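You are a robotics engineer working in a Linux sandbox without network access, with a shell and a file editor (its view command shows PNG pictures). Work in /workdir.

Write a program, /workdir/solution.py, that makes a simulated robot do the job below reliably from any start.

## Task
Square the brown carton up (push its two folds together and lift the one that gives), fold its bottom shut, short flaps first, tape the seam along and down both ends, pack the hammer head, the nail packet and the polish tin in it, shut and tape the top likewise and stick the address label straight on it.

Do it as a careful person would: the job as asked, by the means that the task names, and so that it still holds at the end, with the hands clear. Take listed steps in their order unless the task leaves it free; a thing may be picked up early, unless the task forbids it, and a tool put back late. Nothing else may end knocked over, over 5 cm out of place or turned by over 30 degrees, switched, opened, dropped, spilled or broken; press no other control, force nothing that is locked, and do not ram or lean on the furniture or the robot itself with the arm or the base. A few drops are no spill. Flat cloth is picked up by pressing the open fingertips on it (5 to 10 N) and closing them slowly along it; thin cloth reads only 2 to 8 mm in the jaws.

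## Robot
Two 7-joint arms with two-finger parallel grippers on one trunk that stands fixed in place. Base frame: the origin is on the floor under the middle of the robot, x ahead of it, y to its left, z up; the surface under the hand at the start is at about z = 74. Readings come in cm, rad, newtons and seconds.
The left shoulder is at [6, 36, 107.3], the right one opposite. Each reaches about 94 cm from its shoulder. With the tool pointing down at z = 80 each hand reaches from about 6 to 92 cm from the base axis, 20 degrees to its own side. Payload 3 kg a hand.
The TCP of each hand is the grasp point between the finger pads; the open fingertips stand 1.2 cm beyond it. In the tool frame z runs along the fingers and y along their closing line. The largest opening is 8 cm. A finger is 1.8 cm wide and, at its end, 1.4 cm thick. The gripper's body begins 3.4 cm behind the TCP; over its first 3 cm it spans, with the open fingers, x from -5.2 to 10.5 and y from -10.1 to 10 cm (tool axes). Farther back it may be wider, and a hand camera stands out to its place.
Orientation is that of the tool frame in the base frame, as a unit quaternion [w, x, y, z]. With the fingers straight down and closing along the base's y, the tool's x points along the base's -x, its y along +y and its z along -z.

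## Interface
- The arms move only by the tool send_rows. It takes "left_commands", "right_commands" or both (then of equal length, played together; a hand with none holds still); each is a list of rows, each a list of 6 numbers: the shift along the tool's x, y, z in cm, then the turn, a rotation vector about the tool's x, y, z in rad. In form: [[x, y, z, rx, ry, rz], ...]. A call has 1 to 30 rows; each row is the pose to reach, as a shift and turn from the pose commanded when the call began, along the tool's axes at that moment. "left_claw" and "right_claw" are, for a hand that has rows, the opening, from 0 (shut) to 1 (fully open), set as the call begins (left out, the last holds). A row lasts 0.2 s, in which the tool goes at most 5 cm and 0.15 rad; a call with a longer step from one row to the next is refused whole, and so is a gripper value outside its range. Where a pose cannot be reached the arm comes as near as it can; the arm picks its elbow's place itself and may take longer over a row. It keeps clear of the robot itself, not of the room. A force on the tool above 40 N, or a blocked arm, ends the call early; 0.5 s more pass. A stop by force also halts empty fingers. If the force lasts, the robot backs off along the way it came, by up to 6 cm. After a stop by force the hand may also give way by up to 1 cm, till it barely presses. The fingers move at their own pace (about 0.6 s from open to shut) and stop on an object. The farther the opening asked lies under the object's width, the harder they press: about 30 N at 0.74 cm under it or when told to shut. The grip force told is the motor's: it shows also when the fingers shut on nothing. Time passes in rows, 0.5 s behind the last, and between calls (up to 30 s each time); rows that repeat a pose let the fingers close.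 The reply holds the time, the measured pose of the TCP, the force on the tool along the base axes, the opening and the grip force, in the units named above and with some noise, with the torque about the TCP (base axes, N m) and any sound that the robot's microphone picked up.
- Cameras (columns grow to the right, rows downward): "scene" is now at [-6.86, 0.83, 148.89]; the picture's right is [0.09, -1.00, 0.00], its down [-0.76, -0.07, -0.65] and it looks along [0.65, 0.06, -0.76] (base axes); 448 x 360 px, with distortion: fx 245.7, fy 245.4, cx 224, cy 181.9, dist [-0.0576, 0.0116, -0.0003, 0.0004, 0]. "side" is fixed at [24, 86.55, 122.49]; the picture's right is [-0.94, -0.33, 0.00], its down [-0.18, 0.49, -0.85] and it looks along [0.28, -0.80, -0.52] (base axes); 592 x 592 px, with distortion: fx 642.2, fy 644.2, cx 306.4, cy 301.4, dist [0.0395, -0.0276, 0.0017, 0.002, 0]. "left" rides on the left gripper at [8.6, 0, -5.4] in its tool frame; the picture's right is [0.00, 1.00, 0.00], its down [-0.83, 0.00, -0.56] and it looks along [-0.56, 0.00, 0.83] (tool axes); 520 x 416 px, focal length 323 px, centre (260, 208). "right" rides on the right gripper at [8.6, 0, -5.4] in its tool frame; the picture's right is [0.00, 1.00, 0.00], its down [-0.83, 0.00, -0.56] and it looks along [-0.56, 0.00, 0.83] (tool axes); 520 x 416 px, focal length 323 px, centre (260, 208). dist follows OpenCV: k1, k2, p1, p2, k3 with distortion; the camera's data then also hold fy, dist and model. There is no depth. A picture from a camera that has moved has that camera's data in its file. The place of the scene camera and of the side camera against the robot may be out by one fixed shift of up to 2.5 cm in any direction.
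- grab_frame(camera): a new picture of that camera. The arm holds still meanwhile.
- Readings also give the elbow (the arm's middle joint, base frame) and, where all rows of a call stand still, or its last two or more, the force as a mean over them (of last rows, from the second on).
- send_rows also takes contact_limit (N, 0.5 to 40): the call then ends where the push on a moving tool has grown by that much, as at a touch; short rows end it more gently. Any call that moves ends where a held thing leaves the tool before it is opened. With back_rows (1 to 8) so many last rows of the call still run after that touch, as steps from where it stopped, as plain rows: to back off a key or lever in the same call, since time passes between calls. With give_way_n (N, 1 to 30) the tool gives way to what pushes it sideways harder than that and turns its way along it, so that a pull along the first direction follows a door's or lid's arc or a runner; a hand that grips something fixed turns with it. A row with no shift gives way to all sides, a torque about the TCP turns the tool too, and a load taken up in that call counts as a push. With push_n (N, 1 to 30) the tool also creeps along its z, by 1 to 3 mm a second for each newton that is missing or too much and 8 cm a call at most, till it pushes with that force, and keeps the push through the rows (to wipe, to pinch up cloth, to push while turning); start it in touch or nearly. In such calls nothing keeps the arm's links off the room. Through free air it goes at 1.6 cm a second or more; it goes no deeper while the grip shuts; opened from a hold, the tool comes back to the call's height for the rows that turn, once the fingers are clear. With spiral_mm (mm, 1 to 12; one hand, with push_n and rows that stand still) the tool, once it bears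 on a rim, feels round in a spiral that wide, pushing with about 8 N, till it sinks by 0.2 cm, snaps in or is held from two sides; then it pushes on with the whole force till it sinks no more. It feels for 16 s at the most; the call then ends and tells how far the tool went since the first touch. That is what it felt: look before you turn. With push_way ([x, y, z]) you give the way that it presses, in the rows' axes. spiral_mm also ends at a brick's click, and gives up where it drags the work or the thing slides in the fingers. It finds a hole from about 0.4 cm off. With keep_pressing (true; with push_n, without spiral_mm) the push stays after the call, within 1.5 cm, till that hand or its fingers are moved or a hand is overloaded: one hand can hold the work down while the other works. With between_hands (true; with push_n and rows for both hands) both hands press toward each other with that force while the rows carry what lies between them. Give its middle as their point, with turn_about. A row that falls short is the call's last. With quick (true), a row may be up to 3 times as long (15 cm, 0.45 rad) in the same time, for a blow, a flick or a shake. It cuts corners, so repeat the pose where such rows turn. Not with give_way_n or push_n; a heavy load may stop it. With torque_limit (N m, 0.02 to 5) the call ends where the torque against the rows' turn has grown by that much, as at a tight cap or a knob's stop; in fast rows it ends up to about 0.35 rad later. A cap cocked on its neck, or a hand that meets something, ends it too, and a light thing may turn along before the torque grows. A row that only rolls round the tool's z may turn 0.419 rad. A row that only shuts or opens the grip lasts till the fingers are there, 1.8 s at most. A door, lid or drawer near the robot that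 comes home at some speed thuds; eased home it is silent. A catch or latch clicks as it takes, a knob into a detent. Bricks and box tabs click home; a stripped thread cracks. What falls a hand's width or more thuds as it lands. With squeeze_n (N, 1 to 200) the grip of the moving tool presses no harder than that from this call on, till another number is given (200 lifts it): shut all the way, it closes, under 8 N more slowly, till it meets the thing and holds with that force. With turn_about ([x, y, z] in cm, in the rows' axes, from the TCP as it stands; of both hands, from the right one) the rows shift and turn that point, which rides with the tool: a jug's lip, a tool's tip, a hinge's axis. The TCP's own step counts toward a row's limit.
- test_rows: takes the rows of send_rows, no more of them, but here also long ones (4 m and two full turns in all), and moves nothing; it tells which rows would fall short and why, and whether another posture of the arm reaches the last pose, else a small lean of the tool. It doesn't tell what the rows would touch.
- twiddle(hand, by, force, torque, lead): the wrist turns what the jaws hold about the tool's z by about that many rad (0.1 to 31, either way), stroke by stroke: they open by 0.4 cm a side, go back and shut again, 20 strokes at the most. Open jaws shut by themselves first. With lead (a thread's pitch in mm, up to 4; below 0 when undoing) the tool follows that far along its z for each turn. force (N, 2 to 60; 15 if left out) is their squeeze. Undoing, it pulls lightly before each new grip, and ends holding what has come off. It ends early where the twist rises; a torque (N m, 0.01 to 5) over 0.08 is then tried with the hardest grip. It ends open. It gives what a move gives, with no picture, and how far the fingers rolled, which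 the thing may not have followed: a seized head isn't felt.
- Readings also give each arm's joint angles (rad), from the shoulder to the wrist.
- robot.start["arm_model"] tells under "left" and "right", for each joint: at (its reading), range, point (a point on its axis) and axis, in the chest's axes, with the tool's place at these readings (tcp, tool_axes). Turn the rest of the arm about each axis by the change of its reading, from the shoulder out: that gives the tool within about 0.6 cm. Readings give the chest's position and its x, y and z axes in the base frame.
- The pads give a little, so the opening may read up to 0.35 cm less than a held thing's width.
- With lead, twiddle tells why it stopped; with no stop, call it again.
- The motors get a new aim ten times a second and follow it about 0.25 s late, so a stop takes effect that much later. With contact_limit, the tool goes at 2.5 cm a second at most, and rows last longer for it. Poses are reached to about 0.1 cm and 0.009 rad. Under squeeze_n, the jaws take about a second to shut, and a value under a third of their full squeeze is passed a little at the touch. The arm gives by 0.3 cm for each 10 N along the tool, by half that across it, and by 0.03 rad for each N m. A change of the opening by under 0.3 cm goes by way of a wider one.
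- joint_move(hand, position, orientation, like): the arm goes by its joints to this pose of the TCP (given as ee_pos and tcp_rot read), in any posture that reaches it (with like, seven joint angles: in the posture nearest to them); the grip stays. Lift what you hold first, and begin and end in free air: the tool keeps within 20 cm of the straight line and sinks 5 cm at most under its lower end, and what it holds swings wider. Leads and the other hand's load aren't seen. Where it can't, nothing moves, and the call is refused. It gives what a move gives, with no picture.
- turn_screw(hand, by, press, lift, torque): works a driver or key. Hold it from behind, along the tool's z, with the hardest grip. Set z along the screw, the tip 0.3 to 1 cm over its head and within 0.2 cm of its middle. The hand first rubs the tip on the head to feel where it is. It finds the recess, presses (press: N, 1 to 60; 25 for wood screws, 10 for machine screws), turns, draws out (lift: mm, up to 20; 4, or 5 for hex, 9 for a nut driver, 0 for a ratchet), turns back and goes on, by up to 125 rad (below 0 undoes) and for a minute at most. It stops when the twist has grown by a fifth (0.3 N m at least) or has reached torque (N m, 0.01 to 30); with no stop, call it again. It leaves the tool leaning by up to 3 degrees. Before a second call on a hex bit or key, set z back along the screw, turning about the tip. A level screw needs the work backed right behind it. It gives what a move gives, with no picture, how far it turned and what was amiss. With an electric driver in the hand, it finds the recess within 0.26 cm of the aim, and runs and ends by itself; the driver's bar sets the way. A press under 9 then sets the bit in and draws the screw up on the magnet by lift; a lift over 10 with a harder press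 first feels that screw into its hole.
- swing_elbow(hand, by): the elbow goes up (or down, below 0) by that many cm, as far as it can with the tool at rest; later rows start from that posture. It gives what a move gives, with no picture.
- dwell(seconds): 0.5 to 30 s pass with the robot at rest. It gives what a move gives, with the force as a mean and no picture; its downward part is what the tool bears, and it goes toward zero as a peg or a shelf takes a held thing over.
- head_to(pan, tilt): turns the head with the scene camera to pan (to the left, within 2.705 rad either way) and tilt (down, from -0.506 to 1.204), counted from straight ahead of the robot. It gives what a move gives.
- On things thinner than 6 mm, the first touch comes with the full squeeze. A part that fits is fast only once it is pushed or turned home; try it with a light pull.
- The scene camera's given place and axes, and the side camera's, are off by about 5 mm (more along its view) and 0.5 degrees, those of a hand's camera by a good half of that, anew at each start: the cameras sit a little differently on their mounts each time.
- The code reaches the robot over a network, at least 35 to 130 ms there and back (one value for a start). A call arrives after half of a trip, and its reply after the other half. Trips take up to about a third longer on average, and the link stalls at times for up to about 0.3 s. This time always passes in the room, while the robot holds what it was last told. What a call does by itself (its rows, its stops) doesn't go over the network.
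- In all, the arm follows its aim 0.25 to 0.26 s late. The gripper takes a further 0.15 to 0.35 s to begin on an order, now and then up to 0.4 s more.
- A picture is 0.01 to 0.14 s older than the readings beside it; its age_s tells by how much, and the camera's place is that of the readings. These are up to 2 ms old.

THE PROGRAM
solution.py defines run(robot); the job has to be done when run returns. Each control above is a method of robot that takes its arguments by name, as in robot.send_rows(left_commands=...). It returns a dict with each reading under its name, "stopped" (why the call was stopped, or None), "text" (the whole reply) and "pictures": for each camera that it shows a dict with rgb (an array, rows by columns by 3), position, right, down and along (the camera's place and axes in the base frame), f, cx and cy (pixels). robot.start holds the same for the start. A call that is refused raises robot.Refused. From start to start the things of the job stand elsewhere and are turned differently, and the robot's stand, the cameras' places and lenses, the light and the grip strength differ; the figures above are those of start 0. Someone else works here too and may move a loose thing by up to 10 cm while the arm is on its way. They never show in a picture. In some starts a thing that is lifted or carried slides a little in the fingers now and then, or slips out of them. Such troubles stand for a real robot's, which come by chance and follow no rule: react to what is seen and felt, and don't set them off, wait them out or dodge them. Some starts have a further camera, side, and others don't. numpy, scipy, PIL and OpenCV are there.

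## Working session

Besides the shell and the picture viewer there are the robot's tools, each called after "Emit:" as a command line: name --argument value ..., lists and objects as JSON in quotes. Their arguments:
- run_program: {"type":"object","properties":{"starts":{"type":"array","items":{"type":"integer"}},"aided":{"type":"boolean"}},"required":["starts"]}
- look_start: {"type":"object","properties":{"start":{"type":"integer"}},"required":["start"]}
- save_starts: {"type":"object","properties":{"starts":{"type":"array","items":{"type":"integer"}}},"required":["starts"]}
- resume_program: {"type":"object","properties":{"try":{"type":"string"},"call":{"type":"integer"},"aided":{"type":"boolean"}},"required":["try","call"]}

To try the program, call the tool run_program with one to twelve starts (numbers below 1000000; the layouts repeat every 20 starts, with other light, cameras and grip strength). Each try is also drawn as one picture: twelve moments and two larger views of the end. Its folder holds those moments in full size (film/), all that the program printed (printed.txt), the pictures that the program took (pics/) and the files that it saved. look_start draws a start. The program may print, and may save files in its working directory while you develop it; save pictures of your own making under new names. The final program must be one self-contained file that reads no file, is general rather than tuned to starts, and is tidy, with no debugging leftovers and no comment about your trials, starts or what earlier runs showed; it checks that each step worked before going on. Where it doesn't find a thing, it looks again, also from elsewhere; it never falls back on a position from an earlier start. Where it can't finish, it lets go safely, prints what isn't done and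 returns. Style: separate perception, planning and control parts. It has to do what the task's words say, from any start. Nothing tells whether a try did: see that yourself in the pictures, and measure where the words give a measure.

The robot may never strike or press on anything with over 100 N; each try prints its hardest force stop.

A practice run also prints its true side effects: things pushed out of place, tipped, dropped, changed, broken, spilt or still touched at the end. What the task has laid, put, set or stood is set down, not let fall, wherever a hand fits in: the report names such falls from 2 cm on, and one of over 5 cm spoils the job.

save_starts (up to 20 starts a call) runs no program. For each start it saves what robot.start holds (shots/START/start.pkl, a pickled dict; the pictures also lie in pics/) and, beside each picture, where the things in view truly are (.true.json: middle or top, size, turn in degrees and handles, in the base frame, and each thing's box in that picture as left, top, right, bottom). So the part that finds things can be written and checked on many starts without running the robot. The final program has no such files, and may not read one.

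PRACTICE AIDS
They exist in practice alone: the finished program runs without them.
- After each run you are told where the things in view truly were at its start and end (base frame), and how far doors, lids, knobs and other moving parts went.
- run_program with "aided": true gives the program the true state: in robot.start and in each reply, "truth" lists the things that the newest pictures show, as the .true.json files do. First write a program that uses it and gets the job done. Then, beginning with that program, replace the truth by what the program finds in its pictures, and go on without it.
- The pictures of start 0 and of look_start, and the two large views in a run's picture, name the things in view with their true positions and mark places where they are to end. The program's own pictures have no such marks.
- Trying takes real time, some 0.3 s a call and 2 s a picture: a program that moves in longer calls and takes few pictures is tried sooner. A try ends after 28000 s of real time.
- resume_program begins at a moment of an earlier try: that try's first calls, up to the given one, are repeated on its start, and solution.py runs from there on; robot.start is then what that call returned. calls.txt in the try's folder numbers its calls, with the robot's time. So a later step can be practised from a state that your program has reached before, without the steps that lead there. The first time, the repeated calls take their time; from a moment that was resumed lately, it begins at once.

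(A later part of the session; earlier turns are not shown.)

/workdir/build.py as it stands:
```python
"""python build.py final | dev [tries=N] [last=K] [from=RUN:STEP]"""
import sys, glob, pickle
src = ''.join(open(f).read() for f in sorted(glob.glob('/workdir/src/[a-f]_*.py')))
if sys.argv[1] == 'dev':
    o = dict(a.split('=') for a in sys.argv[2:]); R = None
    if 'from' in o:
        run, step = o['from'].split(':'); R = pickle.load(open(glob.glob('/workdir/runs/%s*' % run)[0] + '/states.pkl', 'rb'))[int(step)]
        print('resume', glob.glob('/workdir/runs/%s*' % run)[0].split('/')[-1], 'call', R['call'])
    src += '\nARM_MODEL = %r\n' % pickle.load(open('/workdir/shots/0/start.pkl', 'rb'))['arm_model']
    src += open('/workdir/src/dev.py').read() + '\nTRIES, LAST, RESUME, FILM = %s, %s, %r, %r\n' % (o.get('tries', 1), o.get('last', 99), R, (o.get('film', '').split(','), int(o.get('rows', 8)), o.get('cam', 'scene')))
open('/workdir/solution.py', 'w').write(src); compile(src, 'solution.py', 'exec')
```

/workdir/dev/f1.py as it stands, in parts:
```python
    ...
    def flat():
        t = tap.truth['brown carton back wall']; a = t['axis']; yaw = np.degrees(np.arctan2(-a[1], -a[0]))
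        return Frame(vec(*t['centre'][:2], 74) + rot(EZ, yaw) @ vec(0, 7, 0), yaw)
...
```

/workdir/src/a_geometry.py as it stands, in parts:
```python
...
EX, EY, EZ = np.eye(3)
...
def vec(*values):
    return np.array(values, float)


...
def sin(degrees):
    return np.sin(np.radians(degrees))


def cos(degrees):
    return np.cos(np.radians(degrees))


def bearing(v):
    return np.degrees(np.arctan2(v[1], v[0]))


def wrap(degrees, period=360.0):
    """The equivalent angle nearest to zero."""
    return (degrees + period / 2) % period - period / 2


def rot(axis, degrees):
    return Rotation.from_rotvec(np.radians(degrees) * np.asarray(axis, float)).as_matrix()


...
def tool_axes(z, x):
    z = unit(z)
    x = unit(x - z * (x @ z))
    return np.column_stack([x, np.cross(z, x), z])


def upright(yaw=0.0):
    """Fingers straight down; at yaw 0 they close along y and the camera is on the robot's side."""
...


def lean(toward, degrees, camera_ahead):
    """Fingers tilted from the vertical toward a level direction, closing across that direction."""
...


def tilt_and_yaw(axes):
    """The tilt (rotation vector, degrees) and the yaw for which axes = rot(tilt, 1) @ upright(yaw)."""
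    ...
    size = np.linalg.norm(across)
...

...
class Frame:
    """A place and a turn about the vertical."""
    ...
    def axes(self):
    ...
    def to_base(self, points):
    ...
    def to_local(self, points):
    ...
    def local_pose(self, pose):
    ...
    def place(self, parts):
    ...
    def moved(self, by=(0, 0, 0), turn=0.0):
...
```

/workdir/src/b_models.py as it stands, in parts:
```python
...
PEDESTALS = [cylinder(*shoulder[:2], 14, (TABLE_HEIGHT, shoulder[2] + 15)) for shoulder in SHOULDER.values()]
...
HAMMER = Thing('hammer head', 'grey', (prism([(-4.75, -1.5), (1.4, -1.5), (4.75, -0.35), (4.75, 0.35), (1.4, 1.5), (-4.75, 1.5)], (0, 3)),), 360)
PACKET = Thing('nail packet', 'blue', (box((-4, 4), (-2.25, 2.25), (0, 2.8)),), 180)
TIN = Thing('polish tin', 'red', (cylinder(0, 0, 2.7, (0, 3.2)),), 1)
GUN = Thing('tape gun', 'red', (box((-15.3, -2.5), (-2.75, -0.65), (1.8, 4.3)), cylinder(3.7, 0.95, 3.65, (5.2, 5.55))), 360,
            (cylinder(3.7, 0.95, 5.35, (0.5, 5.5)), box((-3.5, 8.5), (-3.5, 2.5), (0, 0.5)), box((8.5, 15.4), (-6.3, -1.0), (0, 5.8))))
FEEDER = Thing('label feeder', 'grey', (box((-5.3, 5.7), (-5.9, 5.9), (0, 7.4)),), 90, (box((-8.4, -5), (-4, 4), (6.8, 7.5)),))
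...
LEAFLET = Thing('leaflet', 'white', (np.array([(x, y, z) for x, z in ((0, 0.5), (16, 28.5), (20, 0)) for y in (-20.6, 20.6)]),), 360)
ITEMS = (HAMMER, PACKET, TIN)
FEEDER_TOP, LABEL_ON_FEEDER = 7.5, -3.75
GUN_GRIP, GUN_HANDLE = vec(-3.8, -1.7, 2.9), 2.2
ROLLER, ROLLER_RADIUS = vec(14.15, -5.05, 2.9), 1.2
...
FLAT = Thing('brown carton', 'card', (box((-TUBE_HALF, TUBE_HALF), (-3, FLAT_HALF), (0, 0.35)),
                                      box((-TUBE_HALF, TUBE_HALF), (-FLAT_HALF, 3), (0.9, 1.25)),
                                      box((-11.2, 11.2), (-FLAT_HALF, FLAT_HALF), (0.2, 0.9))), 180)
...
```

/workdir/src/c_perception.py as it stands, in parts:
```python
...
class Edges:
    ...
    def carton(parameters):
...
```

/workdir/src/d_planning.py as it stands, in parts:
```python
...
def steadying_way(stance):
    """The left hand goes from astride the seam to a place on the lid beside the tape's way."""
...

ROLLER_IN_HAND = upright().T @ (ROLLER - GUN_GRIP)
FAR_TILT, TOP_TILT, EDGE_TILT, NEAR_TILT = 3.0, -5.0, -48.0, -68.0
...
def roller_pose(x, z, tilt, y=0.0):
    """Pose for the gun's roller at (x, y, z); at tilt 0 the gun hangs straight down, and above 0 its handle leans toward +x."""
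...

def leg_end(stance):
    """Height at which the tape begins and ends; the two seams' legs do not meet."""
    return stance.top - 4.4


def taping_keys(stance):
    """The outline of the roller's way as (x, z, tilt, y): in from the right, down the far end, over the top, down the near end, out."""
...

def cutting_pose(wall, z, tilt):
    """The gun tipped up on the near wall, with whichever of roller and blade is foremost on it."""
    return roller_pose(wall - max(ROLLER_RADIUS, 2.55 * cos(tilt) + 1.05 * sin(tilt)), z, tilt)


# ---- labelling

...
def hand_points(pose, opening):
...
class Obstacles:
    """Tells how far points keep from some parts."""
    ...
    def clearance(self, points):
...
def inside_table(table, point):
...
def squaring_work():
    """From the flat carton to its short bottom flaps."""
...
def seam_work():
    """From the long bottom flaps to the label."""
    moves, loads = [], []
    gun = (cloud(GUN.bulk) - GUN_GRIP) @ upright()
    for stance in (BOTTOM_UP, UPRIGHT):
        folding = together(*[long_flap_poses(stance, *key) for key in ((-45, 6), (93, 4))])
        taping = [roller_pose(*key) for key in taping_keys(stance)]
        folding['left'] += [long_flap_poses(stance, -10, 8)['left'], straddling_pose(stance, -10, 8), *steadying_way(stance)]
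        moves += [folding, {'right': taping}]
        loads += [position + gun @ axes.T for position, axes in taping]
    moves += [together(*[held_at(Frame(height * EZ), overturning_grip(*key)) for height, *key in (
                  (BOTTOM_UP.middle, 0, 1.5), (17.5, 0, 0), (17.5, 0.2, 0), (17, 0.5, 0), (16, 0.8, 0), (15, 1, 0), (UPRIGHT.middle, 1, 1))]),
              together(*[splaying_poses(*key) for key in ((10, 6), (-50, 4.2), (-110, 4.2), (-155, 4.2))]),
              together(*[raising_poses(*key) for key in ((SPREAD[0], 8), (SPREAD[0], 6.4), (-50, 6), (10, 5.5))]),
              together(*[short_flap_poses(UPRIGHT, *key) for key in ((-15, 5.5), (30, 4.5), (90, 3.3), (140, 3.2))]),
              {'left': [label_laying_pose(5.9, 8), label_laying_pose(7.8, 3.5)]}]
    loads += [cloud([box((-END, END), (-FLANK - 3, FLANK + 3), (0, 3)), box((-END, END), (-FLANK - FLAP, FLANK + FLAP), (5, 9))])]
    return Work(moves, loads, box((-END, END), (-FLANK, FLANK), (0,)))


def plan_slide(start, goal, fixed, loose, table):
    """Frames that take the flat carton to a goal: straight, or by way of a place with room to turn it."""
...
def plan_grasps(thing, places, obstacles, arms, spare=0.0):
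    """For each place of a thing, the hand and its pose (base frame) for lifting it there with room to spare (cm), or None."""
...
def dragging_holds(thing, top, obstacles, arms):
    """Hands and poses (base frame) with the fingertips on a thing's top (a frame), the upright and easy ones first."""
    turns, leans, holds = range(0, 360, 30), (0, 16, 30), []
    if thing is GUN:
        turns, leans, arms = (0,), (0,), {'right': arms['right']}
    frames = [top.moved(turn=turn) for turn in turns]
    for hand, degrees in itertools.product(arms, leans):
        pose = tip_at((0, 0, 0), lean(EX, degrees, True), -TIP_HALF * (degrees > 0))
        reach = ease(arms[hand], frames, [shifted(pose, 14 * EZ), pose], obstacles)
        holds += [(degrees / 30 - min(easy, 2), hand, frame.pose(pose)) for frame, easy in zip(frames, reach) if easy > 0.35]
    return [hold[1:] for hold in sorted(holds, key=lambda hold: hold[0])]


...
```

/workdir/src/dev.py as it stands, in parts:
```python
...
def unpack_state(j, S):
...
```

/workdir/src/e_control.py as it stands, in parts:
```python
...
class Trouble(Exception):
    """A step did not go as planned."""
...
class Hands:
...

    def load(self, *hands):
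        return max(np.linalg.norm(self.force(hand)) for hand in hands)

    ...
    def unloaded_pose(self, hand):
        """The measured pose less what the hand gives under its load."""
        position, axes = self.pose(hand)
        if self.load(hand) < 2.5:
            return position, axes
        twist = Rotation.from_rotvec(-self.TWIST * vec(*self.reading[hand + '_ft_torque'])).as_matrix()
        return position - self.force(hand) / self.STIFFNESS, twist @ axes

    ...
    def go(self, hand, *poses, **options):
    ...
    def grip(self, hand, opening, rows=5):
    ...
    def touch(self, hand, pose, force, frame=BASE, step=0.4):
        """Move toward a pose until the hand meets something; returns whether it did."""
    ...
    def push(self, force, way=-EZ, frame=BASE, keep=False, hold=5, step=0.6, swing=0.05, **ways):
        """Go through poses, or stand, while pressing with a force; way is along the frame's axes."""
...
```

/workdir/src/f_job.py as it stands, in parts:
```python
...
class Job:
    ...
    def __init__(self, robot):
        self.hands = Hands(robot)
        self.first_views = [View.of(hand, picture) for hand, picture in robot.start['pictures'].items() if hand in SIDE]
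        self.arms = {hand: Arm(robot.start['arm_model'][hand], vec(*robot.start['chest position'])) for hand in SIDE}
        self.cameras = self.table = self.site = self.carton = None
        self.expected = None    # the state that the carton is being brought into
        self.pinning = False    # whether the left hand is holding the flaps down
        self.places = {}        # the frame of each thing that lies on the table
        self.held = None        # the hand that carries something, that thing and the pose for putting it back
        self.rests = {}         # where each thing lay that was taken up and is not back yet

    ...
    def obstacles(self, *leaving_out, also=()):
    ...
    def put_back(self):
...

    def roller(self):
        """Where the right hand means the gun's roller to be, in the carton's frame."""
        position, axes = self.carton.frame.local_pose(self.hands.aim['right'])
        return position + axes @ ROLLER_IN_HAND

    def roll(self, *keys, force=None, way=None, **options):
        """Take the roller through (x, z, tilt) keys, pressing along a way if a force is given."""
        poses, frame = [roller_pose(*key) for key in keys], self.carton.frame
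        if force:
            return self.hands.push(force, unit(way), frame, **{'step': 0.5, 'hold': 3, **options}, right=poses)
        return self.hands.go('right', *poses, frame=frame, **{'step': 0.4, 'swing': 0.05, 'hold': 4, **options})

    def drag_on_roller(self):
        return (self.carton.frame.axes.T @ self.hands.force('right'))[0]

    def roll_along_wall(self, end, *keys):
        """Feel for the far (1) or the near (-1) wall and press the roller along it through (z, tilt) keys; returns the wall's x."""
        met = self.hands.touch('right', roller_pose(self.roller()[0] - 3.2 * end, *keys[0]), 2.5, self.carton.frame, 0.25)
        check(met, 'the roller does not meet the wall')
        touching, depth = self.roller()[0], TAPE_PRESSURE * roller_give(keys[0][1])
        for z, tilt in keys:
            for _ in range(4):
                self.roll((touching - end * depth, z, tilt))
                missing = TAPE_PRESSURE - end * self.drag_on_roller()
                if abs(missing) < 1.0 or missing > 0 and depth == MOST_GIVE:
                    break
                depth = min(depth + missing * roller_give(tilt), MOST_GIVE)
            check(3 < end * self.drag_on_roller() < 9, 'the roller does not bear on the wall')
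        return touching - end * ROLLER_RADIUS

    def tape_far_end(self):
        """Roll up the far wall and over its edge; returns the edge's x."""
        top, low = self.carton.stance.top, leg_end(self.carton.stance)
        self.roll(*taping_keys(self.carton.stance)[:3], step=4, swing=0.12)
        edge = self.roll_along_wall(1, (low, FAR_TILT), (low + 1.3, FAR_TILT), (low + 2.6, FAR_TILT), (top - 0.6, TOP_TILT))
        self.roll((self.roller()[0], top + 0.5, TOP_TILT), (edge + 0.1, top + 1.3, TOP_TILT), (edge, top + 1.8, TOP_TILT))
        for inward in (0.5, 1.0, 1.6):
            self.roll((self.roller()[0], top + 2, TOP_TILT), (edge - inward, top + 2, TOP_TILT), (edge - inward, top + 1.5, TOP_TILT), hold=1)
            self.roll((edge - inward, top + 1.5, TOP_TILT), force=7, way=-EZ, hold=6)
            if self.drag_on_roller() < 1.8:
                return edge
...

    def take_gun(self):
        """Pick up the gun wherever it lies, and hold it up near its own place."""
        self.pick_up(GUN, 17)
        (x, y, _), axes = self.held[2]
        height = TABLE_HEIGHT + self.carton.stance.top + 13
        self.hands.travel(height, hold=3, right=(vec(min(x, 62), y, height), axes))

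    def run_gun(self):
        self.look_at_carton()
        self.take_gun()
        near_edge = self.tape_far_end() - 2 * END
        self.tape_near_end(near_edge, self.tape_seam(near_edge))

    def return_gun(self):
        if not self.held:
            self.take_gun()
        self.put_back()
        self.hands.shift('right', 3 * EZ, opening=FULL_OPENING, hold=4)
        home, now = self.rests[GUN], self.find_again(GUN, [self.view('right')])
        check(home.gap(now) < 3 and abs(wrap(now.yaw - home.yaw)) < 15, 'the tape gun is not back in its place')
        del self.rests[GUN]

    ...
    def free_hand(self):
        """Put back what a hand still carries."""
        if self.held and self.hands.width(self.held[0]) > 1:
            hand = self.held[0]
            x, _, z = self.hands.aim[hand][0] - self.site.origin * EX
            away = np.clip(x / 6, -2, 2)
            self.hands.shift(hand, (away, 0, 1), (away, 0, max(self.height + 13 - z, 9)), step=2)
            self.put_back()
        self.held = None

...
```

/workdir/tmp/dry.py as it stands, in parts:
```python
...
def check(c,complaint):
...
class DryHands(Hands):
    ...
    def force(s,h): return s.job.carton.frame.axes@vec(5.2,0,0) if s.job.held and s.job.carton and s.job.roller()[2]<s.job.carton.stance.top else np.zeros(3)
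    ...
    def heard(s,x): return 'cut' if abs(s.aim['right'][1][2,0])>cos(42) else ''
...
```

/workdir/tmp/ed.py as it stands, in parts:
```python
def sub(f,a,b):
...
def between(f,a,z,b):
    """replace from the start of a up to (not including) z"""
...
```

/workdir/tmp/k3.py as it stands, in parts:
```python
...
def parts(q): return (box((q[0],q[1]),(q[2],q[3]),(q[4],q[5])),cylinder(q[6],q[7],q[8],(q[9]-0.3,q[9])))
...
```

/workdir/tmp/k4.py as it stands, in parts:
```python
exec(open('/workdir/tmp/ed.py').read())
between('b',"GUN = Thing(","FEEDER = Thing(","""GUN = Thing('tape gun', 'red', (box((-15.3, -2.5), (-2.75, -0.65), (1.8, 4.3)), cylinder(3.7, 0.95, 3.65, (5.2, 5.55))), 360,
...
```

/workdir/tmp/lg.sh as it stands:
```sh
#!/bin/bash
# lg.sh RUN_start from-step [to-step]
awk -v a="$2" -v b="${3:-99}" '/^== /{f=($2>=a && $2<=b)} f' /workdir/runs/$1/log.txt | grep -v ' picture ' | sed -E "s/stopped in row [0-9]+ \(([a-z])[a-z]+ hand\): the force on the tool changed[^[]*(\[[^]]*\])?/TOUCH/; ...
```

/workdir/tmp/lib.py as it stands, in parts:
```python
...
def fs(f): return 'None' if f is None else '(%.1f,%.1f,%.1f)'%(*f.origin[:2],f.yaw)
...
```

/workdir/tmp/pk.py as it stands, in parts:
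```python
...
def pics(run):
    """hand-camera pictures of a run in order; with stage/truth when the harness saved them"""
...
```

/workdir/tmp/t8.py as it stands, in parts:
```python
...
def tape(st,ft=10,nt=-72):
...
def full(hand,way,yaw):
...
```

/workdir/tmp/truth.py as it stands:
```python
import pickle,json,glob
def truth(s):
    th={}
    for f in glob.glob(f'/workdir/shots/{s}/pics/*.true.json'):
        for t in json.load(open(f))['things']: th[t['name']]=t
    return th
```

```bash
cd /workdir; cat > tmp/k6.py <<'EOF'
exec(open('/workdir/tmp/ed.py').read())
sub('b',"GUN_GRIP, GUN_HANDLE = vec(-3.8, -1.7, 2.9), 2.2","GUN_GRIP, GUN_HANDLE = vec(-4.1, -1.7, 2.9), 2.2")
between('d',"ROLLER_IN_HAND = ","def leg_end",'''FAR_TILT, TOP_TILT, EDGE_TILT, NEAR_TILT = 0.0, -5.0, -48.0, -68.0
TAPE_PRESSURE, MOST_GIVE, MOST_TWIST = 5.3, 1.0, 27.0
SLIDE = 0.022           # cm that the gun slides along its handle for each degree by which it is twisted in the fingers


@dataclass(frozen=True)
class Seat:
    """How the gun sits in the fingers: how far it has slid out of them, and how far the hand is turned on past it."""
    slid: float = 0.0
    twist: float = 0.0

    def lever(self, tilt):
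        """From the TCP to the roller; at tilt 0 the gun hangs straight down, and above 0 its handle leans toward +x."""
        along, across, _ = ROLLER - GUN_GRIP
        return rot(EY, tilt) @ vec(across, 0, -along - self.slid)

    def pose(self, x, z, tilt, y=0.0):
        """The hand's pose that puts the roller at (x, y, z)."""
        return vec(x, y, z) - self.lever(tilt), rot(EY, tilt + self.twist) @ tool_axes(EY, EZ)

    def roller(self, pose):
        """The (x, z, tilt) of the roller for a pose of the hand."""
        tilt = bearing(pose[1][[2, 0], 0]) - self.twist
        return *(pose[0] + self.lever(tilt))[[0, 2]], tilt


def roller_give(tilt):
    """How far (cm per N) the roller gives to an end wall: the wrist twists under the gun's lever."""
    return 0.03 + 0.12 * cos(tilt + 10) ** 2


''')
between('d',"def cutting_pose","# ---- labelling",'''def cutting_key(wall, z, tilt):
    """The gun tipped up on the near wall, with whichever of roller and blade is foremost on it."""
    return wall - max(ROLLER_RADIUS, 2.55 * cos(tilt) + 1.05 * sin(tilt)), z, tilt


''')
sub('d',"taping = [roller_pose(*key) for key in taping_keys(stance)]","taping = [Seat().pose(*key) for key in taping_keys(stance)]")
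sub('e','''    def load(self, *hands):''','''    def torque(self, hand):
        return vec(*self.reading[hand + '_ft_torque'])

    def load(self, *hands):''')
sub('e',"-self.TWIST * vec(*self.reading[hand + '_ft_torque'])","-self.TWIST * self.torque(hand)")
sub('f',"""        self.rests = {} ""","""        self.seat = Seat()
        self.rests = {} """)
between('f',"    def roller(self):","    def take_gun",'''    def roller(self):
        """The (x, z, tilt) at which the right hand means the gun's roller to be, in the carton's frame."""
        return self.seat.roller(self.carton.frame.local_pose(self.hands.aim['right']))

    def roll(self, *keys, force=None, **options):
        """Take the roller through (x, z, tilt) keys, pressing down if a force is given."""
        poses, frame = [self.seat.pose(*key) for key in keys], self.carton.frame
        if force:
            return self.hands.push(force, frame=frame, **{'step': 0.5, 'hold': 3, **options}, right=poses)
        return self.hands.go('right', *poses, frame=frame, **{'step': 0.4, 'swing': 0.05, 'hold': 4, **options})

    def twist_gun(self, twist, key):
        """Take the roller to a key, with the hand turned on past the gun. A gun that hangs slides out a little as it is twisted."""
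        self.seat = Seat(self.seat.slid + SLIDE * abs(twist - self.seat.twist) * cos(key[2]) ** 2, twist)
        self.roll(key)

    def drag_on_roller(self):
        return self.carton.frame.axes[:, 0] @ self.hands.force('right')

    def roll_along_wall(self, end, tilt, *heights):
        """Feel for the far (1) or the near (-1) wall and press the roller along it through some heights; returns the wall's x.

        The wall pries the handle open in a weak grip. The hand then turns on, which wedges the handle between the pads.
        """
        def moment():
            return 100 * self.carton.frame.axes[:, 1] @ self.hands.torque('right')

        unloaded = moment()
        met = self.hands.touch('right', self.seat.pose(self.roller()[0] - 3.2 * end, heights[0], tilt), 2.5, self.carton.frame, 0.25)
        check(met, 'the roller does not meet the wall')
        touching, depth, twist = self.roller()[0], TAPE_PRESSURE * roller_give(tilt), 0.0
        for z in heights:
            for _ in range(6):
                self.twist_gun(end * twist, (touching - end * depth, z, tilt))
                pressure = end * np.average([self.drag_on_roller(), (moment() - unloaded) / self.seat.lever(tilt)[2]], weights=(1, 2))
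                missing = TAPE_PRESSURE - pressure
                if -1.5 < missing < 0.6 or missing > 0 and twist == MOST_TWIST:
                    break
                if missing > 0 and depth == MOST_GIVE:
                    twist = min(twist + 5 * missing, MOST_TWIST)
                else:
                    depth = min(depth + missing * roller_give(tilt), MOST_GIVE)
            check(3.5 < pressure < 9, 'the roller does not bear on the wall')
        return touching - end * ROLLER_RADIUS

    def tape_far_end(self):
        """Roll up the far wall and over its edge; returns the edge's x."""
        top, low = self.carton.stance.top, leg_end(self.carton.stance)
        self.roll(*taping_keys(self.carton.stance)[:3], step=4, swing=0.12)
        edge = self.roll_along_wall(1, FAR_TILT, *np.linspace(low, top - 0.6, 4))
        if self.seat.twist:
            self.twist_gun(0, self.roller())
        self.roll((self.roller()[0], top + 0.5, TOP_TILT), (edge + 0.1, top + 1.3, TOP_TILT), (edge, top + 1.8, TOP_TILT))
        for inward in (0.5, 1.0, 1.6):
            self.roll((self.roller()[0], top + 2, TOP_TILT), (edge - inward, top + 2, TOP_TILT), (edge - inward, top + 1.5, TOP_TILT), hold=1)
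            self.roll((edge - inward, top + 1.5, TOP_TILT), force=7, hold=6)
            if self.drag_on_roller() < 1.8:
                return edge
        raise Trouble('the roller does not get over the far edge')

    def roll_on_top(self, x, tilt):
        """Roll along the seam; returns how much higher than it should the hand is there."""
        self.roll((x, self.roller()[1], tilt), force=7)
        surplus = self.roller()[1] + 0.2 - ROLLER_RADIUS - self.carton.stance.top
        check(abs(self.drag_on_roller()) < 3.5 and abs(surplus) < 2, 'the roller does not run on the seam')
        return surplus

    def tape_seam(self, edge):
        """Roll to the near edge. On the way the lid tells how far the gun has slid, and the left hand moves aside."""
        self.roll_on_top(7.5, TOP_TILT)
        self.seat = Seat(self.seat.slid + self.roll_on_top(5, TOP_TILT))
        if self.carton.frame.to_local(self.hands.aim['left'][0])[1] < 3:
            self.hands.go('left', *steadying_way(self.carton.stance), frame=self.carton.frame, step=2)
            self.pin()
        self.roll_on_top(-3, -20)
        self.roll_on_top(edge + 1.2, EDGE_TILT)

    def tape_near_end(self, edge):
        """Roll off the near edge and down the wall, and tip the gun up until its blade cuts the tape."""
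        top, low = self.carton.stance.top, leg_end(self.carton.stance)
        level, clear = self.roller()[1], edge - ROLLER_RADIUS - 0.8
        self.roll((edge - 0.6, level, EDGE_TILT), (clear, level, EDGE_TILT - 8), (clear, top - 1.4, NEAR_TILT))
        wall = self.roll_along_wall(-1, NEAR_TILT, top - 1.4, top - 0.7, low + 2, low + 0.3) + 0.4
        self.roll((self.roller()[0], low + 1, -55))
        for tilt in (-45, -41, -39, -37, -35, -34, -33, -32):
            self.roll(cutting_key(wall, low + 1, tilt), step=0.5, hold=2)
            if self.hands.heard('snap'):
                break
            wall += 0.1 * (3.5 + self.drag_on_roller())
        check(self.hands.heard('snap'), 'the tape was not cut')
        self.roll(*taping_keys(self.carton.stance)[-3:], step=3, swing=0.12, hold=1)
        self.seat = Seat()

''')
sub('f',"""        self.tape_near_end(near_edge, self.tape_seam(near_edge))
""","""        self.tape_seam(near_edge)
        self.tape_near_end(near_edge)
""")
sub('f',"""            hand = self.held[0]
            x, _, z""","""            hand = self.held[0]
            if self.seat.twist:
                self.twist_gun(0, self.roller())
            x, _, z""")
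sub('f',"""            self.put_back()
        self.held = None
""","""            self.put_back()
        self.held, self.seat = None, Seat()
""")
sub('d',"""        turns, leans, arms = (0,), (0,), {'right': arms['right']}
    frames = [top""","""        turns, leans, arms = (180,), (0,), {'right': arms['right']}
    frames = [top""")
EOF
python tmp/k6.py; grep -n "roller_pose\|ROLLER_IN_HAND\|cutting_pose" src/*.py tmp/dry.py; python - <<'EOF'
exec(open('/workdir/tmp/lib.py').read())
S=Seat(0.5,12); p=S.pose(3,4,-30); print(S.roller(p), p)
R=upright().T @ (ROLLER - GUN_GRIP); ax=rot(EY,-30)@tool_axes(EY,EZ); print(vec(3,0,4)-ax@R, Seat().pose(3,4,-30)[0])
print(tilt_and_yaw(lean(EX,0,True)))
EOF
cat tmp/dry.py
```

```text
(np.float64(3.0), np.float64(4.0), np.float64(-30.0)) (array([-3.47,  0.  , 21.91]), array([[-0.31,  0.95,  0.  ],
       [ 0.  ,  0.  ,  1.  ],
       [ 0.95,  0.31,  0.  ]]))
[-3.22  0.   21.48] [-3.22  0.   21.48]
(array([ 0., -0.,  0.]), np.float64(180.0))
"""kinematic dry run of the Job with ideal perception: joint margins and clearances per step"""
exec(open('/workdir/tmp/post.py').read())
LAY=pickle.load(open('/workdir/tmp/layouts.pkl','rb')); S0=pickle.load(open('/workdir/shots/0/start.pkl','rb'))
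TH={t.name:t for t in (HAMMER,PACKET,TIN,GUN,FEEDER,LEAFLET,FLAT)}
def check(c,complaint):
    if not c and ('free place' in complaint or 'gets at' in complaint): raise Trouble(complaint)
def segdist(a,b,c,d):
    t=np.linspace(0,1,7)[:,None]; A=a+(b-a)*t; B=c+(d-c)*t; return np.linalg.norm(A[:,None]-B[None],axis=2).min()
class Bot: start=S0; Refused=ValueError
class DryHands(Hands):
    def __init__(s,robot):
        super().__init__(robot); s.q={h:vec(*S0[h+'_joint angles']) for h in SIDE}; s.w={h:8. for h in SIDE}; s.rec={}; s.tag=''; s.rows=0; s.clear=True; s.trace=[]
    def note(s,key,v,extra=''):
        r=s.rec.setdefault(s.tag,{})
        if v<r.get(key,(99,))[0]: r[key]=(v,extra,s.where())
    def where(s):
        f=sys._getframe()
        while f and not isinstance(f.f_locals.get('self'),Job): f=f.f_back
        if f.f_code.co_name in ('sweep','roll'): f=f.f_back
        return '%s:%d'%(f.f_code.co_name,f.f_lineno-f.f_code.co_firstlineno)
    def pose(s,h): return s.aim[h] if hasattr(s,'aim') else super().pose(h)
    def force(s,h): return s.job.carton.frame.axes@vec(5.2,0,0) if s.job.held and s.job.carton and s.job.roller()[2]<s.job.carton.stance.top else np.zeros(3)
    def width(s,h): return s.w[h]
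    def heard(s,x): return 'cut' if abs(s.aim['right'][1][2,0])>cos(42) else ''
    def wait(s,t): s.rows+=t*5
    def view(s,h): return None
    def unwind(s,h):
        s.q[h]=ik(h,*s.aim[h],Arm.EASY)[0] if s.job.always or np.abs(s.q[h][[2,4]]).max()>0.5 else s.q[h]
    def move(s,frame=BASE,step=4.5,swing=0.14,hold=1,opening=None,limits=None,**ways):
        W={h:[frame.pose(p) for p in w] for h,w in ways.items()}
        s.rows+=len(next(iter(s._paths(W,step,swing,hold).values())))+3
        paths=s._paths(W,3.0,0.12,1)
        for h in ways:
            if opening is not None: s.w[h]=opening
        fixed=Obstacles([p for t,F in s.job.places.items() if t in (LEAFLET,FEEDER) or t is GUN and not s.job.gunning for p in F.place(t.bulk)])
        for k in range(len(next(iter(paths.values())))):
            for h in paths:
                s.aim[h]=paths[h][k]; q=globals()['step'](h,s.q[h],s.aim[h],2); m=margin(q); s.note(h[0].upper(),m.min(),'j%d%s'%(m.argmin()+1,'+' if q[m.argmin()]>RG[m.argmin()].mean() else '-'))
                if m.min()<-0.4: q=ik(h,*s.aim[h],Arm.EASY)[0]
                s.q[h]=q; s.trace.append((s.tag,h,q))
            if s.clear and k%2==0:
                B={h:[s.aim[h][0]+b@s.aim[h][1].T for b in hand_boxes(s.w[h])] for h in SIDE}
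                if np.linalg.norm(s.aim['left'][0]-s.aim['right'][0])<38: s.note('hands',Obstacles(B['left']).clearance(hand_points(s.aim['right'],s.w['right'])))
                for h in paths: s.note('fixed',fixed.clearance(hand_points(s.aim[h],s.w[h])),h[0])
                if s.job.held and s.job.gunning: s.note('gun',fixed.clearance(s.aim['right'][0]+(cloud(GUN.bulk)-GUN_GRIP)@upright()@s.aim['right'][1].T))
                L={h:fkj(h,s.q[h])[3] for h in SIDE}; ch={h:[L[h][1],L[h][3],L[h][5],L[h][6],s.aim[h][0]-8*s.aim[h][1][:,2]] for h in SIDE}
                s.note('arms',min(segdist(a,b,c,d) for a,b in zip(ch['left'],ch['left'][1:]) for c,d in zip(ch['right'],ch['right'][1:]))-12)
                for h in paths: s.note('links',min(fixed.clearance(np.linspace(ch[h][1],ch[h][2],5)),fixed.clearance(np.array(ch[h][2:4])),ch[h][2][2]-74,ch[h][3][2]-74)-6,h[0])
        return False
class DryJob(Job):
    always=False; gunning=False
    def view(s,h): return None
    def survey(self):
        self.photograph(SURVEY); P=LAY[self.k]; d=P['d']
        self.places={TH[n]:Frame(vec(*P[n][0],74),P[n][1]) for n in TH}; self.table=np.float32(box((33.5+d[0],103+d[0]),(-50+d[1],66+d[1]),(0,))[[0,1,3,2],None,:2])
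    def find_again(s,t,v): return s.places[t]
    def look_at_carton(self,*a): self.look_out(); self.carton=self.expected or self.carton; self.expected=None; return []
    def pick_up(s,t,*a): s.gunning=t is GUN; return super().pick_up(t,*a)
    def look_out(s): r=super().look_out(); s.gunning=False; return r
    def choose_site(s,*a): r=super().choose_site(*a); s.sites=getattr(s,'sites','')+fs(s.site)+'%.2f '%r; return r
    def drag(s,item,good): a=s.places[item]; s.gunning=item is GUN; super().drag(item,good); s.gunning=False; s.sites+=' drag %s %.0f '%(item.name,a.gap(s.places[item]))
def coloured_area(*a): return 20
def measure_tape(*a): return 1,1
def find_thing(*a): return Frame(np.zeros(3))
def dry(k,J=DryJob,clear=True,first=0,last=99):
    j=J(Bot); j.k=k; j.hands=DryHands(Bot); j.hands.job=j; j.hands.clear=clear
    for i,(n,st) in enumerate(j.steps()[:1]+[('-',lambda:0)]+j.steps()[1:]):
        if i>last or 0<i<first: continue
        j.hands.tag='s%d'%i
        try: st()
        except Exception as e: print('  EXC',n,repr(e)); break
    return j
LIMITS=dict(L=0.12,R=0.12,hands=1.0,fixed=1.0,gun=1.0,arms=0.5,links=0.5)
def report(j):
    print(j.k,LAY[j.k]['d'].round(),'site',j.sites,'t=%ds'%(j.hands.rows/5))
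    for t,r in j.hands.rec.items():
        o=['%s %.2f %s %s'%(k,*v) for k,v in r.items() if v[0]<LIMITS[k]]
        if o: print('   ',t,' | '.join(o))
if __name__=='__main__':
    for k in map(int,sys.argv[1:]): report(dry(k)); sys.stdout.flush()
```

```bash
cd /workdir; sed -i "s/s.job.roller()\[2\]<s.job.carton.stance.top/s.job.roller()[1]<s.job.carton.stance.top/; s/    def width(s,h): return s.w\[h\]/    def torque(s,h): return np.zeros(3)\n    def width(s,h): return s.w[h]/" tmp/dry.py; python build.py dev tries=3 last=6 from=060_start80:6; W=200 tmp/lg.sh 060_start86 0 | head -60
```

```text
resume 060_start80 call 84
== 0 find the things site None
1 s0 L[45.9 32.1 36.6] F[-0.1 -0.2 -0.1] T0.02 w7.98 R[45.9 -20. 36.7] F[-0.2 -0.2 0.9] T0.05 w8.00 
4 s0 L[53.8 27.9 37.8] F[-0.4 0.3 0.1] T0.01 w7.98 R[53.9 -15.8 37.7] F[-0.4 0.7 0.6] T0.03 w8.00 
7 s0 L[49.1 28.8 37. ] F[-0.3 0.7 -0.3] T0.02 w7.98 R[49.1 -16.9 36.8] F[-0.6 -0.2 -0.7] T0.02 w8.00 
10 s0 L[64.2 26.7 38.2] F[0. 0.5 0. ] T0.04 w7.98 R[64. -14.7 38.3] F[0.4 -0.3 -0.1] T0.03 w8.00 
 found leaflet (69.5,27.5,-3.3) [([79.1, 27.0], -93.0, 0)]
 found label feeder (57.4,50.1,11.4) [([57.4, 50.0], -79.0, 0)]
 found tape gun (47.5,-11.6,10.3) [([47.4, -11.6], 10.0, 0)]
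 found brown carton (40.0,15.8,27.5) 
 found polish tin (34.2,-32.5,3.2) [([34.3, -32.4], 46.0, 0)]
 found nail packet (44.5,40.8,104.8) [([44.6, 40.7], -75.0, 0)]
 found hammer head (42.8,55.1,114.6) [([42.8, 55.1], 115.0, 0)]
== 1 - site None
== 2 square the carton up site None
13 s2 L[42.7 55.1 17.3] F[0.5 0.6 0. ] T0.03 w7.98 
 found hammer head (42.8,54.9,115.1) [([42.8, 55.1], 115.0, 0)]
 near: hands 99.0 fixed 1.0
15 s2 L[42.8 54.7 5.2] F[0.3 -0.1 -0.7] T0.04 w0.53 
 near: hands 99.0 fixed 1.1
16 s2 p L[42.9 54.7 4.2] F[-0.6 -1.8 10.3] T0.06 w0.54 
 near: hands 99.0 fixed 1.1
17 s2 p L[42.9 55. 4.2] F[0.2 0.8 0.2] T0.04 w0.53 stopped in row 2 (left hand): FORCE at 40 N
18 s2 L[42.9 54.9 17.3] F[0.5 0.1 -1.4] T0.05 w0.53 
19 s2 L[42.9 54.9 17.3] F[-1.1 -0.1 0. ] T0.01 w7.95 
 found hammer head (42.8,55.0,115.4) [([42.8, 55.2], 115.0, 0)]
 TROUBLE there is no free place for the hammer head ['square_up', 'lay_out', 'clear_away', 'clear_away', 'check']
21 s2 L[42.9 55. 21.3] F[0.8 0.6 0.5] T0.04 w7.95 R[63.8 -14.1 42.3] F[0.1 0.3 -0.2] T0.04 w8.00 
 TROUBLE there is no free place for the hammer head ['square_up', 'lay_out', 'clear_away', 'clear_away', 'check']
22 s2 L[42.9 54.9 25.3] F[0.2 0.1 -0.7] T0.05 w7.95 R[63.6 -13.5 46.2] F[1. -1.2 -0.6] T0.04 w8.00 
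 TROUBLE there is no free place for the hammer head ['square_up', 'lay_out', 'clear_away', 'clear_away', 'check']
```

```bash
cd /workdir; cat > tmp/k7.py <<'EOF'
exec(open('tmp/lib.py').read())
S0=pickle.load(open('/workdir/shots/0/start.pkl','rb'))
class Bot: start=S0; Refused=ValueError
P=[p for p in pics('060_start86') if p.get('call')==20]; j=Job(Bot); unpack_state(j,P[0]['state'])
j.places[HAMMER]=Frame(vec(42.8,55.0,74),115.4)
print(fs(j.site),{t.name:fs(F) for t,F in j.places.items()}); print(j.table[:,0].T)
work=squaring_work(); flat=j.places[FLAT]
way,swept=plan_slide(flat,Frame(j.site.origin,flat.yaw+wrap(j.site.yaw-flat.yaw)),j.parts(FLAT,*ITEMS),j.parts(FLAT,LEAFLET,FEEDER,GUN),j.table)
space=np.vstack([swept,j.site.to_base(work.low_space)])
im=np.full((900,1000,3),255,np.uint8); px=lambda p:np.int32(np.c_[(80-np.atleast_2d(p)[:,1])*7,(110-np.atleast_2d(p)[:,0])*7])
cv2.polylines(im,[px(j.table[:,0])],True,(0,0,0))
for p in px(space): cv2.circle(im,tuple(map(int,p)),1,(200,200,255),-1)
for q in j.parts()+PEDESTALS: cv2.polylines(im,[cv2.convexHull(px(q))],True,(0,0,255))
for t in (HAMMER,PACKET,TIN,GUN):
    print(t.name,'grasp',plan_grasps(t,[j.places[t]],j.obstacles(FLAT,t),j.free_arms,0)[0] is not None,'space',Obstacles(j.places[t].place(t.bulk)).clearance(space))
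t=HAMMER; pl=j.places[t]
G=[Frame(pl.origin+(x,y,0),pl.yaw) for x in range(-14,26,2) for y in range(-24,24,2)]
for spare,col,r in ((0,(0,200,200),5),(0.3,(0,200,0),3),(0.9,(255,0,0),1)):
    g=plan_grasps(t,G,j.obstacles(FLAT,t,PACKET,TIN),j.free_arms,spare)
    for F,ok in zip(G,g):
        if ok and Obstacles(F.place(t.bulk)).clearance(space)>1+1.5*spare and inside_table(j.table,F.origin)>5: cv2.circle(im,tuple(map(int,px(F.origin)[0])),r,col,-1)
top=pl.moved((0,0,3)); H=dragging_holds(t,top,j.obstacles(t),j.free_arms); print([(h,round(tilt_and_yaw(p[1])[1]),round(np.linalg.norm(tilt_and_yaw(p[1])[0])),round(j.obstacles(t).clearance(hand_points(p,0.6)),1)) for h,p in H])
cv2.imwrite('tmp/m.png',im)
EOF
python tmp/k7.py
```

```text
(49.0,11.0,-5.0) {'leaflet': '(69.5,27.5,-3.3)', 'label feeder': '(57.4,50.1,11.4)', 'tape gun': '(47.5,-11.6,10.3)', 'brown carton': '(40.0,15.8,27.5)', 'polish tin': '(34.2,-32.5,3.2)', 'nail packet': '(44.5,40.8,104.8)', 'hammer head': '(42.8,55.0,115.4)'}
[[114.5  69.   40.   23.5  23.5  81.   85.   88.  113.5 114.5]
 [-24.5  46.   69.5  69.5 -44.5 -67.  -67.  -65.  -47.  -46. ]]
hammer head grasp True space 11.703263277877435
nail packet grasp False space 0.04987959529384156
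polish tin grasp True space 15.337704154479535
tape gun grasp True space -2.299999999999997
[('left', -5, 16, np.float64(0.5)), ('left', 25, 16, np.float64(-0.1)), ('left', 55, 16, np.float64(-0.5)), ('left', -155, 0, np.float64(0.1)), ('left', -5, 0, np.float64(0.9)), ('left', -65, 0, np.float64(1.0)), ('left', -35, 0, np.float64(0.9)), ('left', 115, 0, np.float64(1.0)), ('left', -125, 0, np.float64(0.1)), ('left', 25, 0, np.float64(0.1)), ('left', 55, 0, np.float64(0.1)), ('left', -95, 0, np.float64(0.1)), ('left', 85, 0, np.float64(0.1)), ('left', 85, 16, np.float64(0.3)), ('left', -35, 16, np.float64(0.6)), ('left', 115, 16, np.float64(1.5)), ('left', -35, 30, np.float64(0.1)), ('left', -5, 30, np.float64(0.1)), ('left', 25, 30, np.float64(-0.3)), ('left', 55, 30, np.float64(-1.3)), ('left', 85, 30, np.float64(0.4)), ('left', -65, 16, np.float64(0.7)), ('left', 115, 30, np.float64(2.5)), ('left', -65, 30, np.float64(-0.2)), ('left', 145, 16, np.float64(2.9)), ('left', -95, 16, np.float64(-0.5)), ('left', -125, 16, np.float64(-0.2)), ('left', -155, 16, np.float64(0.9)), ('left', 145, 30, np.float64(3.3)), ('left', -95, 30, np.float64(-0.7))]
```

View /workdir/tmp/m.png

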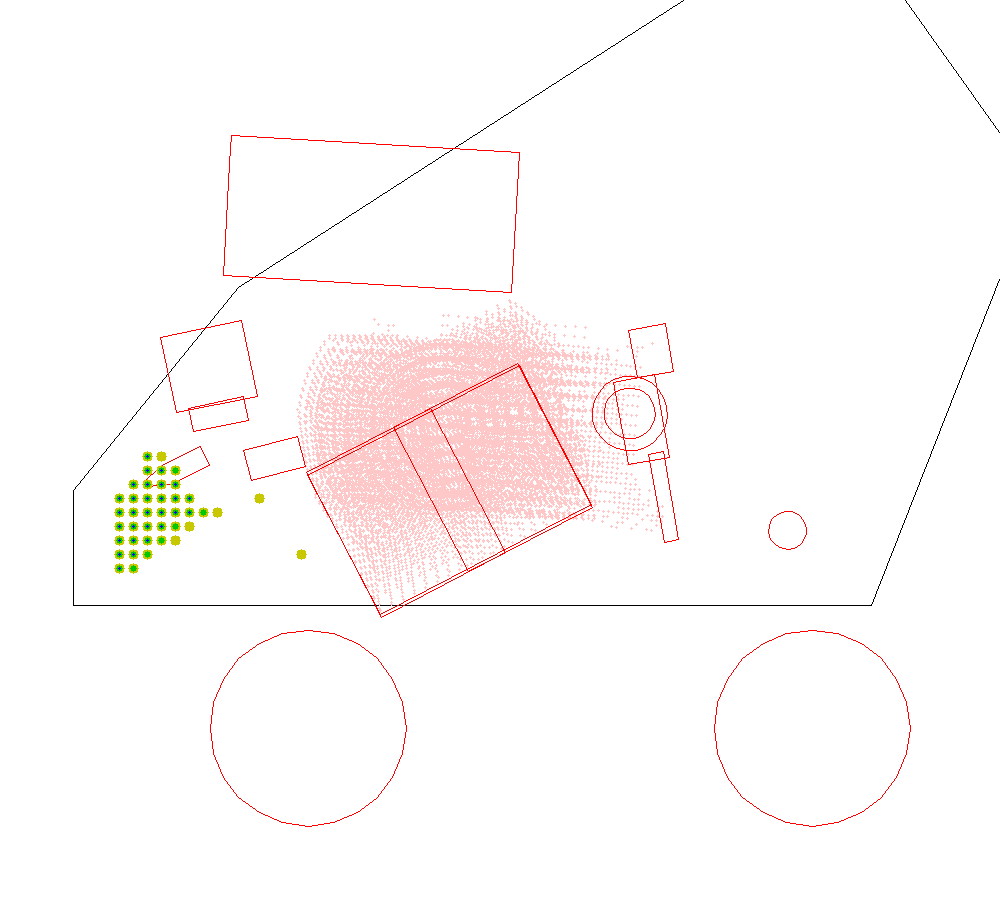

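Emit:
resume_program --try "060_start80" --call 84 --aided true

```text
start 80: the program ran to its end; ended at 500 s after 83 calls; force stops 0; side effects: order carton back bottom is still touched; picture: runs/064_start80/film.png
truly, at the start (base frame, cm): brown carton middle [51.0, 19.0, 74.2], turned -90.0 degrees; hammer head middle [41.1, 45.2, 75.5], turned -103.0 degrees; brown carton inside top [47.0, 19.0, 81.3], turned -90.0 degrees; nail packet middle [50.7, 35.5, 75.4], turned -49.0 degrees; polish tin middle [45.3, -30.5, 75.6], turned -61.0 degrees; address label middle [61.3, 43.0, 81.5], turned -90.0 degrees; brown carton back bottom flap middle [42.9, 5.0, 75.1], turned to 0.0 degrees (shut 90.0, open 0.0); brown carton right bottom flap middle [43.3, 2.0, 74.4], turned to -0.0 degrees (shut 90.0, open 0.0); brown carton back wall middle [51.0, 5.0, 75.1], turned to 178.0 degrees (shut 90.0, open 0.0); brown carton left bottom flap middle [43.3, 22.0, 74.8], turned to 0.0 degrees (shut 90.0, open 0.0); brown carton front bottom flap middle [42.9, 19.0, 74.2], turned to 0.0 degrees (shut 90.0, open 0.0); red tape gun middle [57.4, -16.6, 76.9], turned 10.0 degrees; brown carton left wall middle [51.0, 22.0, 74.8], turned to 2.0 degrees (shut 90.0, open 0.0); brown carton back top flap middle [59.1, 5.0, 75.1], turned to 0.0 degrees (shut 90.0, open 0.0); label feeder middle [65.1, 43.0, 77.7], turned -90.0 degrees; brown carton left top flap middle [58.7, 22.0, 74.8], turned to 0.0 degrees (shut 90.0, open 0.0)
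truly, at the end (base frame, cm): brown carton middle [51.6, 7.7, 85.6], turned -5.0 degrees; hammer head middle [41.0, 45.2, 75.5], turned -99.0 degrees; brown carton inside top [52.3, 14.8, 89.6], turned -5.0 degrees; nail packet middle [46.2, 56.8, 75.4], turned -5.0 degrees; polish tin middle [45.6, -32.6, 75.6], turned -54.0 degrees; address label middle [61.3, 43.0, 81.5], turned -90.0 degrees; brown carton back bottom flap middle [52.3, 18.5, 90.2], turned to 90.8 degrees (shut 90.0, open 0.0); brown carton back wall middle [52.6, 22.0, 85.6], turned to 88.6 degrees (shut 90.0, open 0.0); brown carton right bottom flap middle [58.7, 14.1, 89.5], turned to 95.0 degrees (shut 90.0, open 0.0); brown carton front bottom flap middle [51.9, 10.5, 92.3], turned to 53.2 degrees (shut 90.0, open 0.0); brown carton left bottom flap middle [45.5, 15.6, 89.2], turned to 100.6 degrees (shut 90.0, open 0.0); brown carton right wall middle [62.2, 13.9, 85.6], turned to 91.4 degrees (shut 90.0, open 0.0); brown carton left wall middle [42.0, 15.8, 85.6], turned to 91.4 degrees (shut 90.0, open 0.0); brown carton back top flap middle [52.6, 21.8, 77.5], turned to 3.1 degrees (shut 90.0, open 0.0); brown carton right top flap middle [62.2, 13.9, 77.9], turned to 0.0 degrees (shut 90.0, open 0.0); brown carton left top flap middle [42.0, 15.8, 77.9], turned to 0.0 degrees (shut 90.0, open 0.0)
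truly, parts that move: brown carton back bottom flap turns from 90 (shut) to 0 (open) degrees: 0 at the start, -0.1 to 90.8 on the way, 90.8 at the end; brown carton right bottom flap turns from 90 (shut) to 0 (open) degrees: -0 at the start, -0 to 156.8 on the way, 95 at the end; brown carton back wall turns from 90 (shut) to 0 (open) degrees: 178 at the start, 45 to 178 on the way, 88.6 at the end; brown carton left bottom flap turns from 90 (shut) to 0 (open) degrees: 0 at the start, 0 to 158.3 on the way, 100.6 at the end; brown carton front bottom flap turns from 90 (shut) to 0 (open) degrees: 0 at the start, 0 to 90.5 on the way, 53.2 at the end; brown carton left wall turns from 90 (shut) to 0 (open) degrees: 2 at the start, 2 to 135 on the way, 91.4 at the end; brown carton back top flap turns from 90 (shut) to 0 (open) degrees: 0 at the start, -0.2 to 3.9 on the way, 3.1 at the end; brown carton left top flap turns from 90 (shut) to 0 (open) degrees: 0 at the start, 0 to 0 on the way, 0 at the end
call 123 Trying to run the tape gun over the seam: the roller does not run on the seam.
call 154 Trying to run the tape gun over the seam: the roller does not run on the seam.
call 167 run the tape gun over the seam a move was stopped (stopped in row 11 (right hand): the held thing left the tool; the commanded pose is now the measured one)
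```

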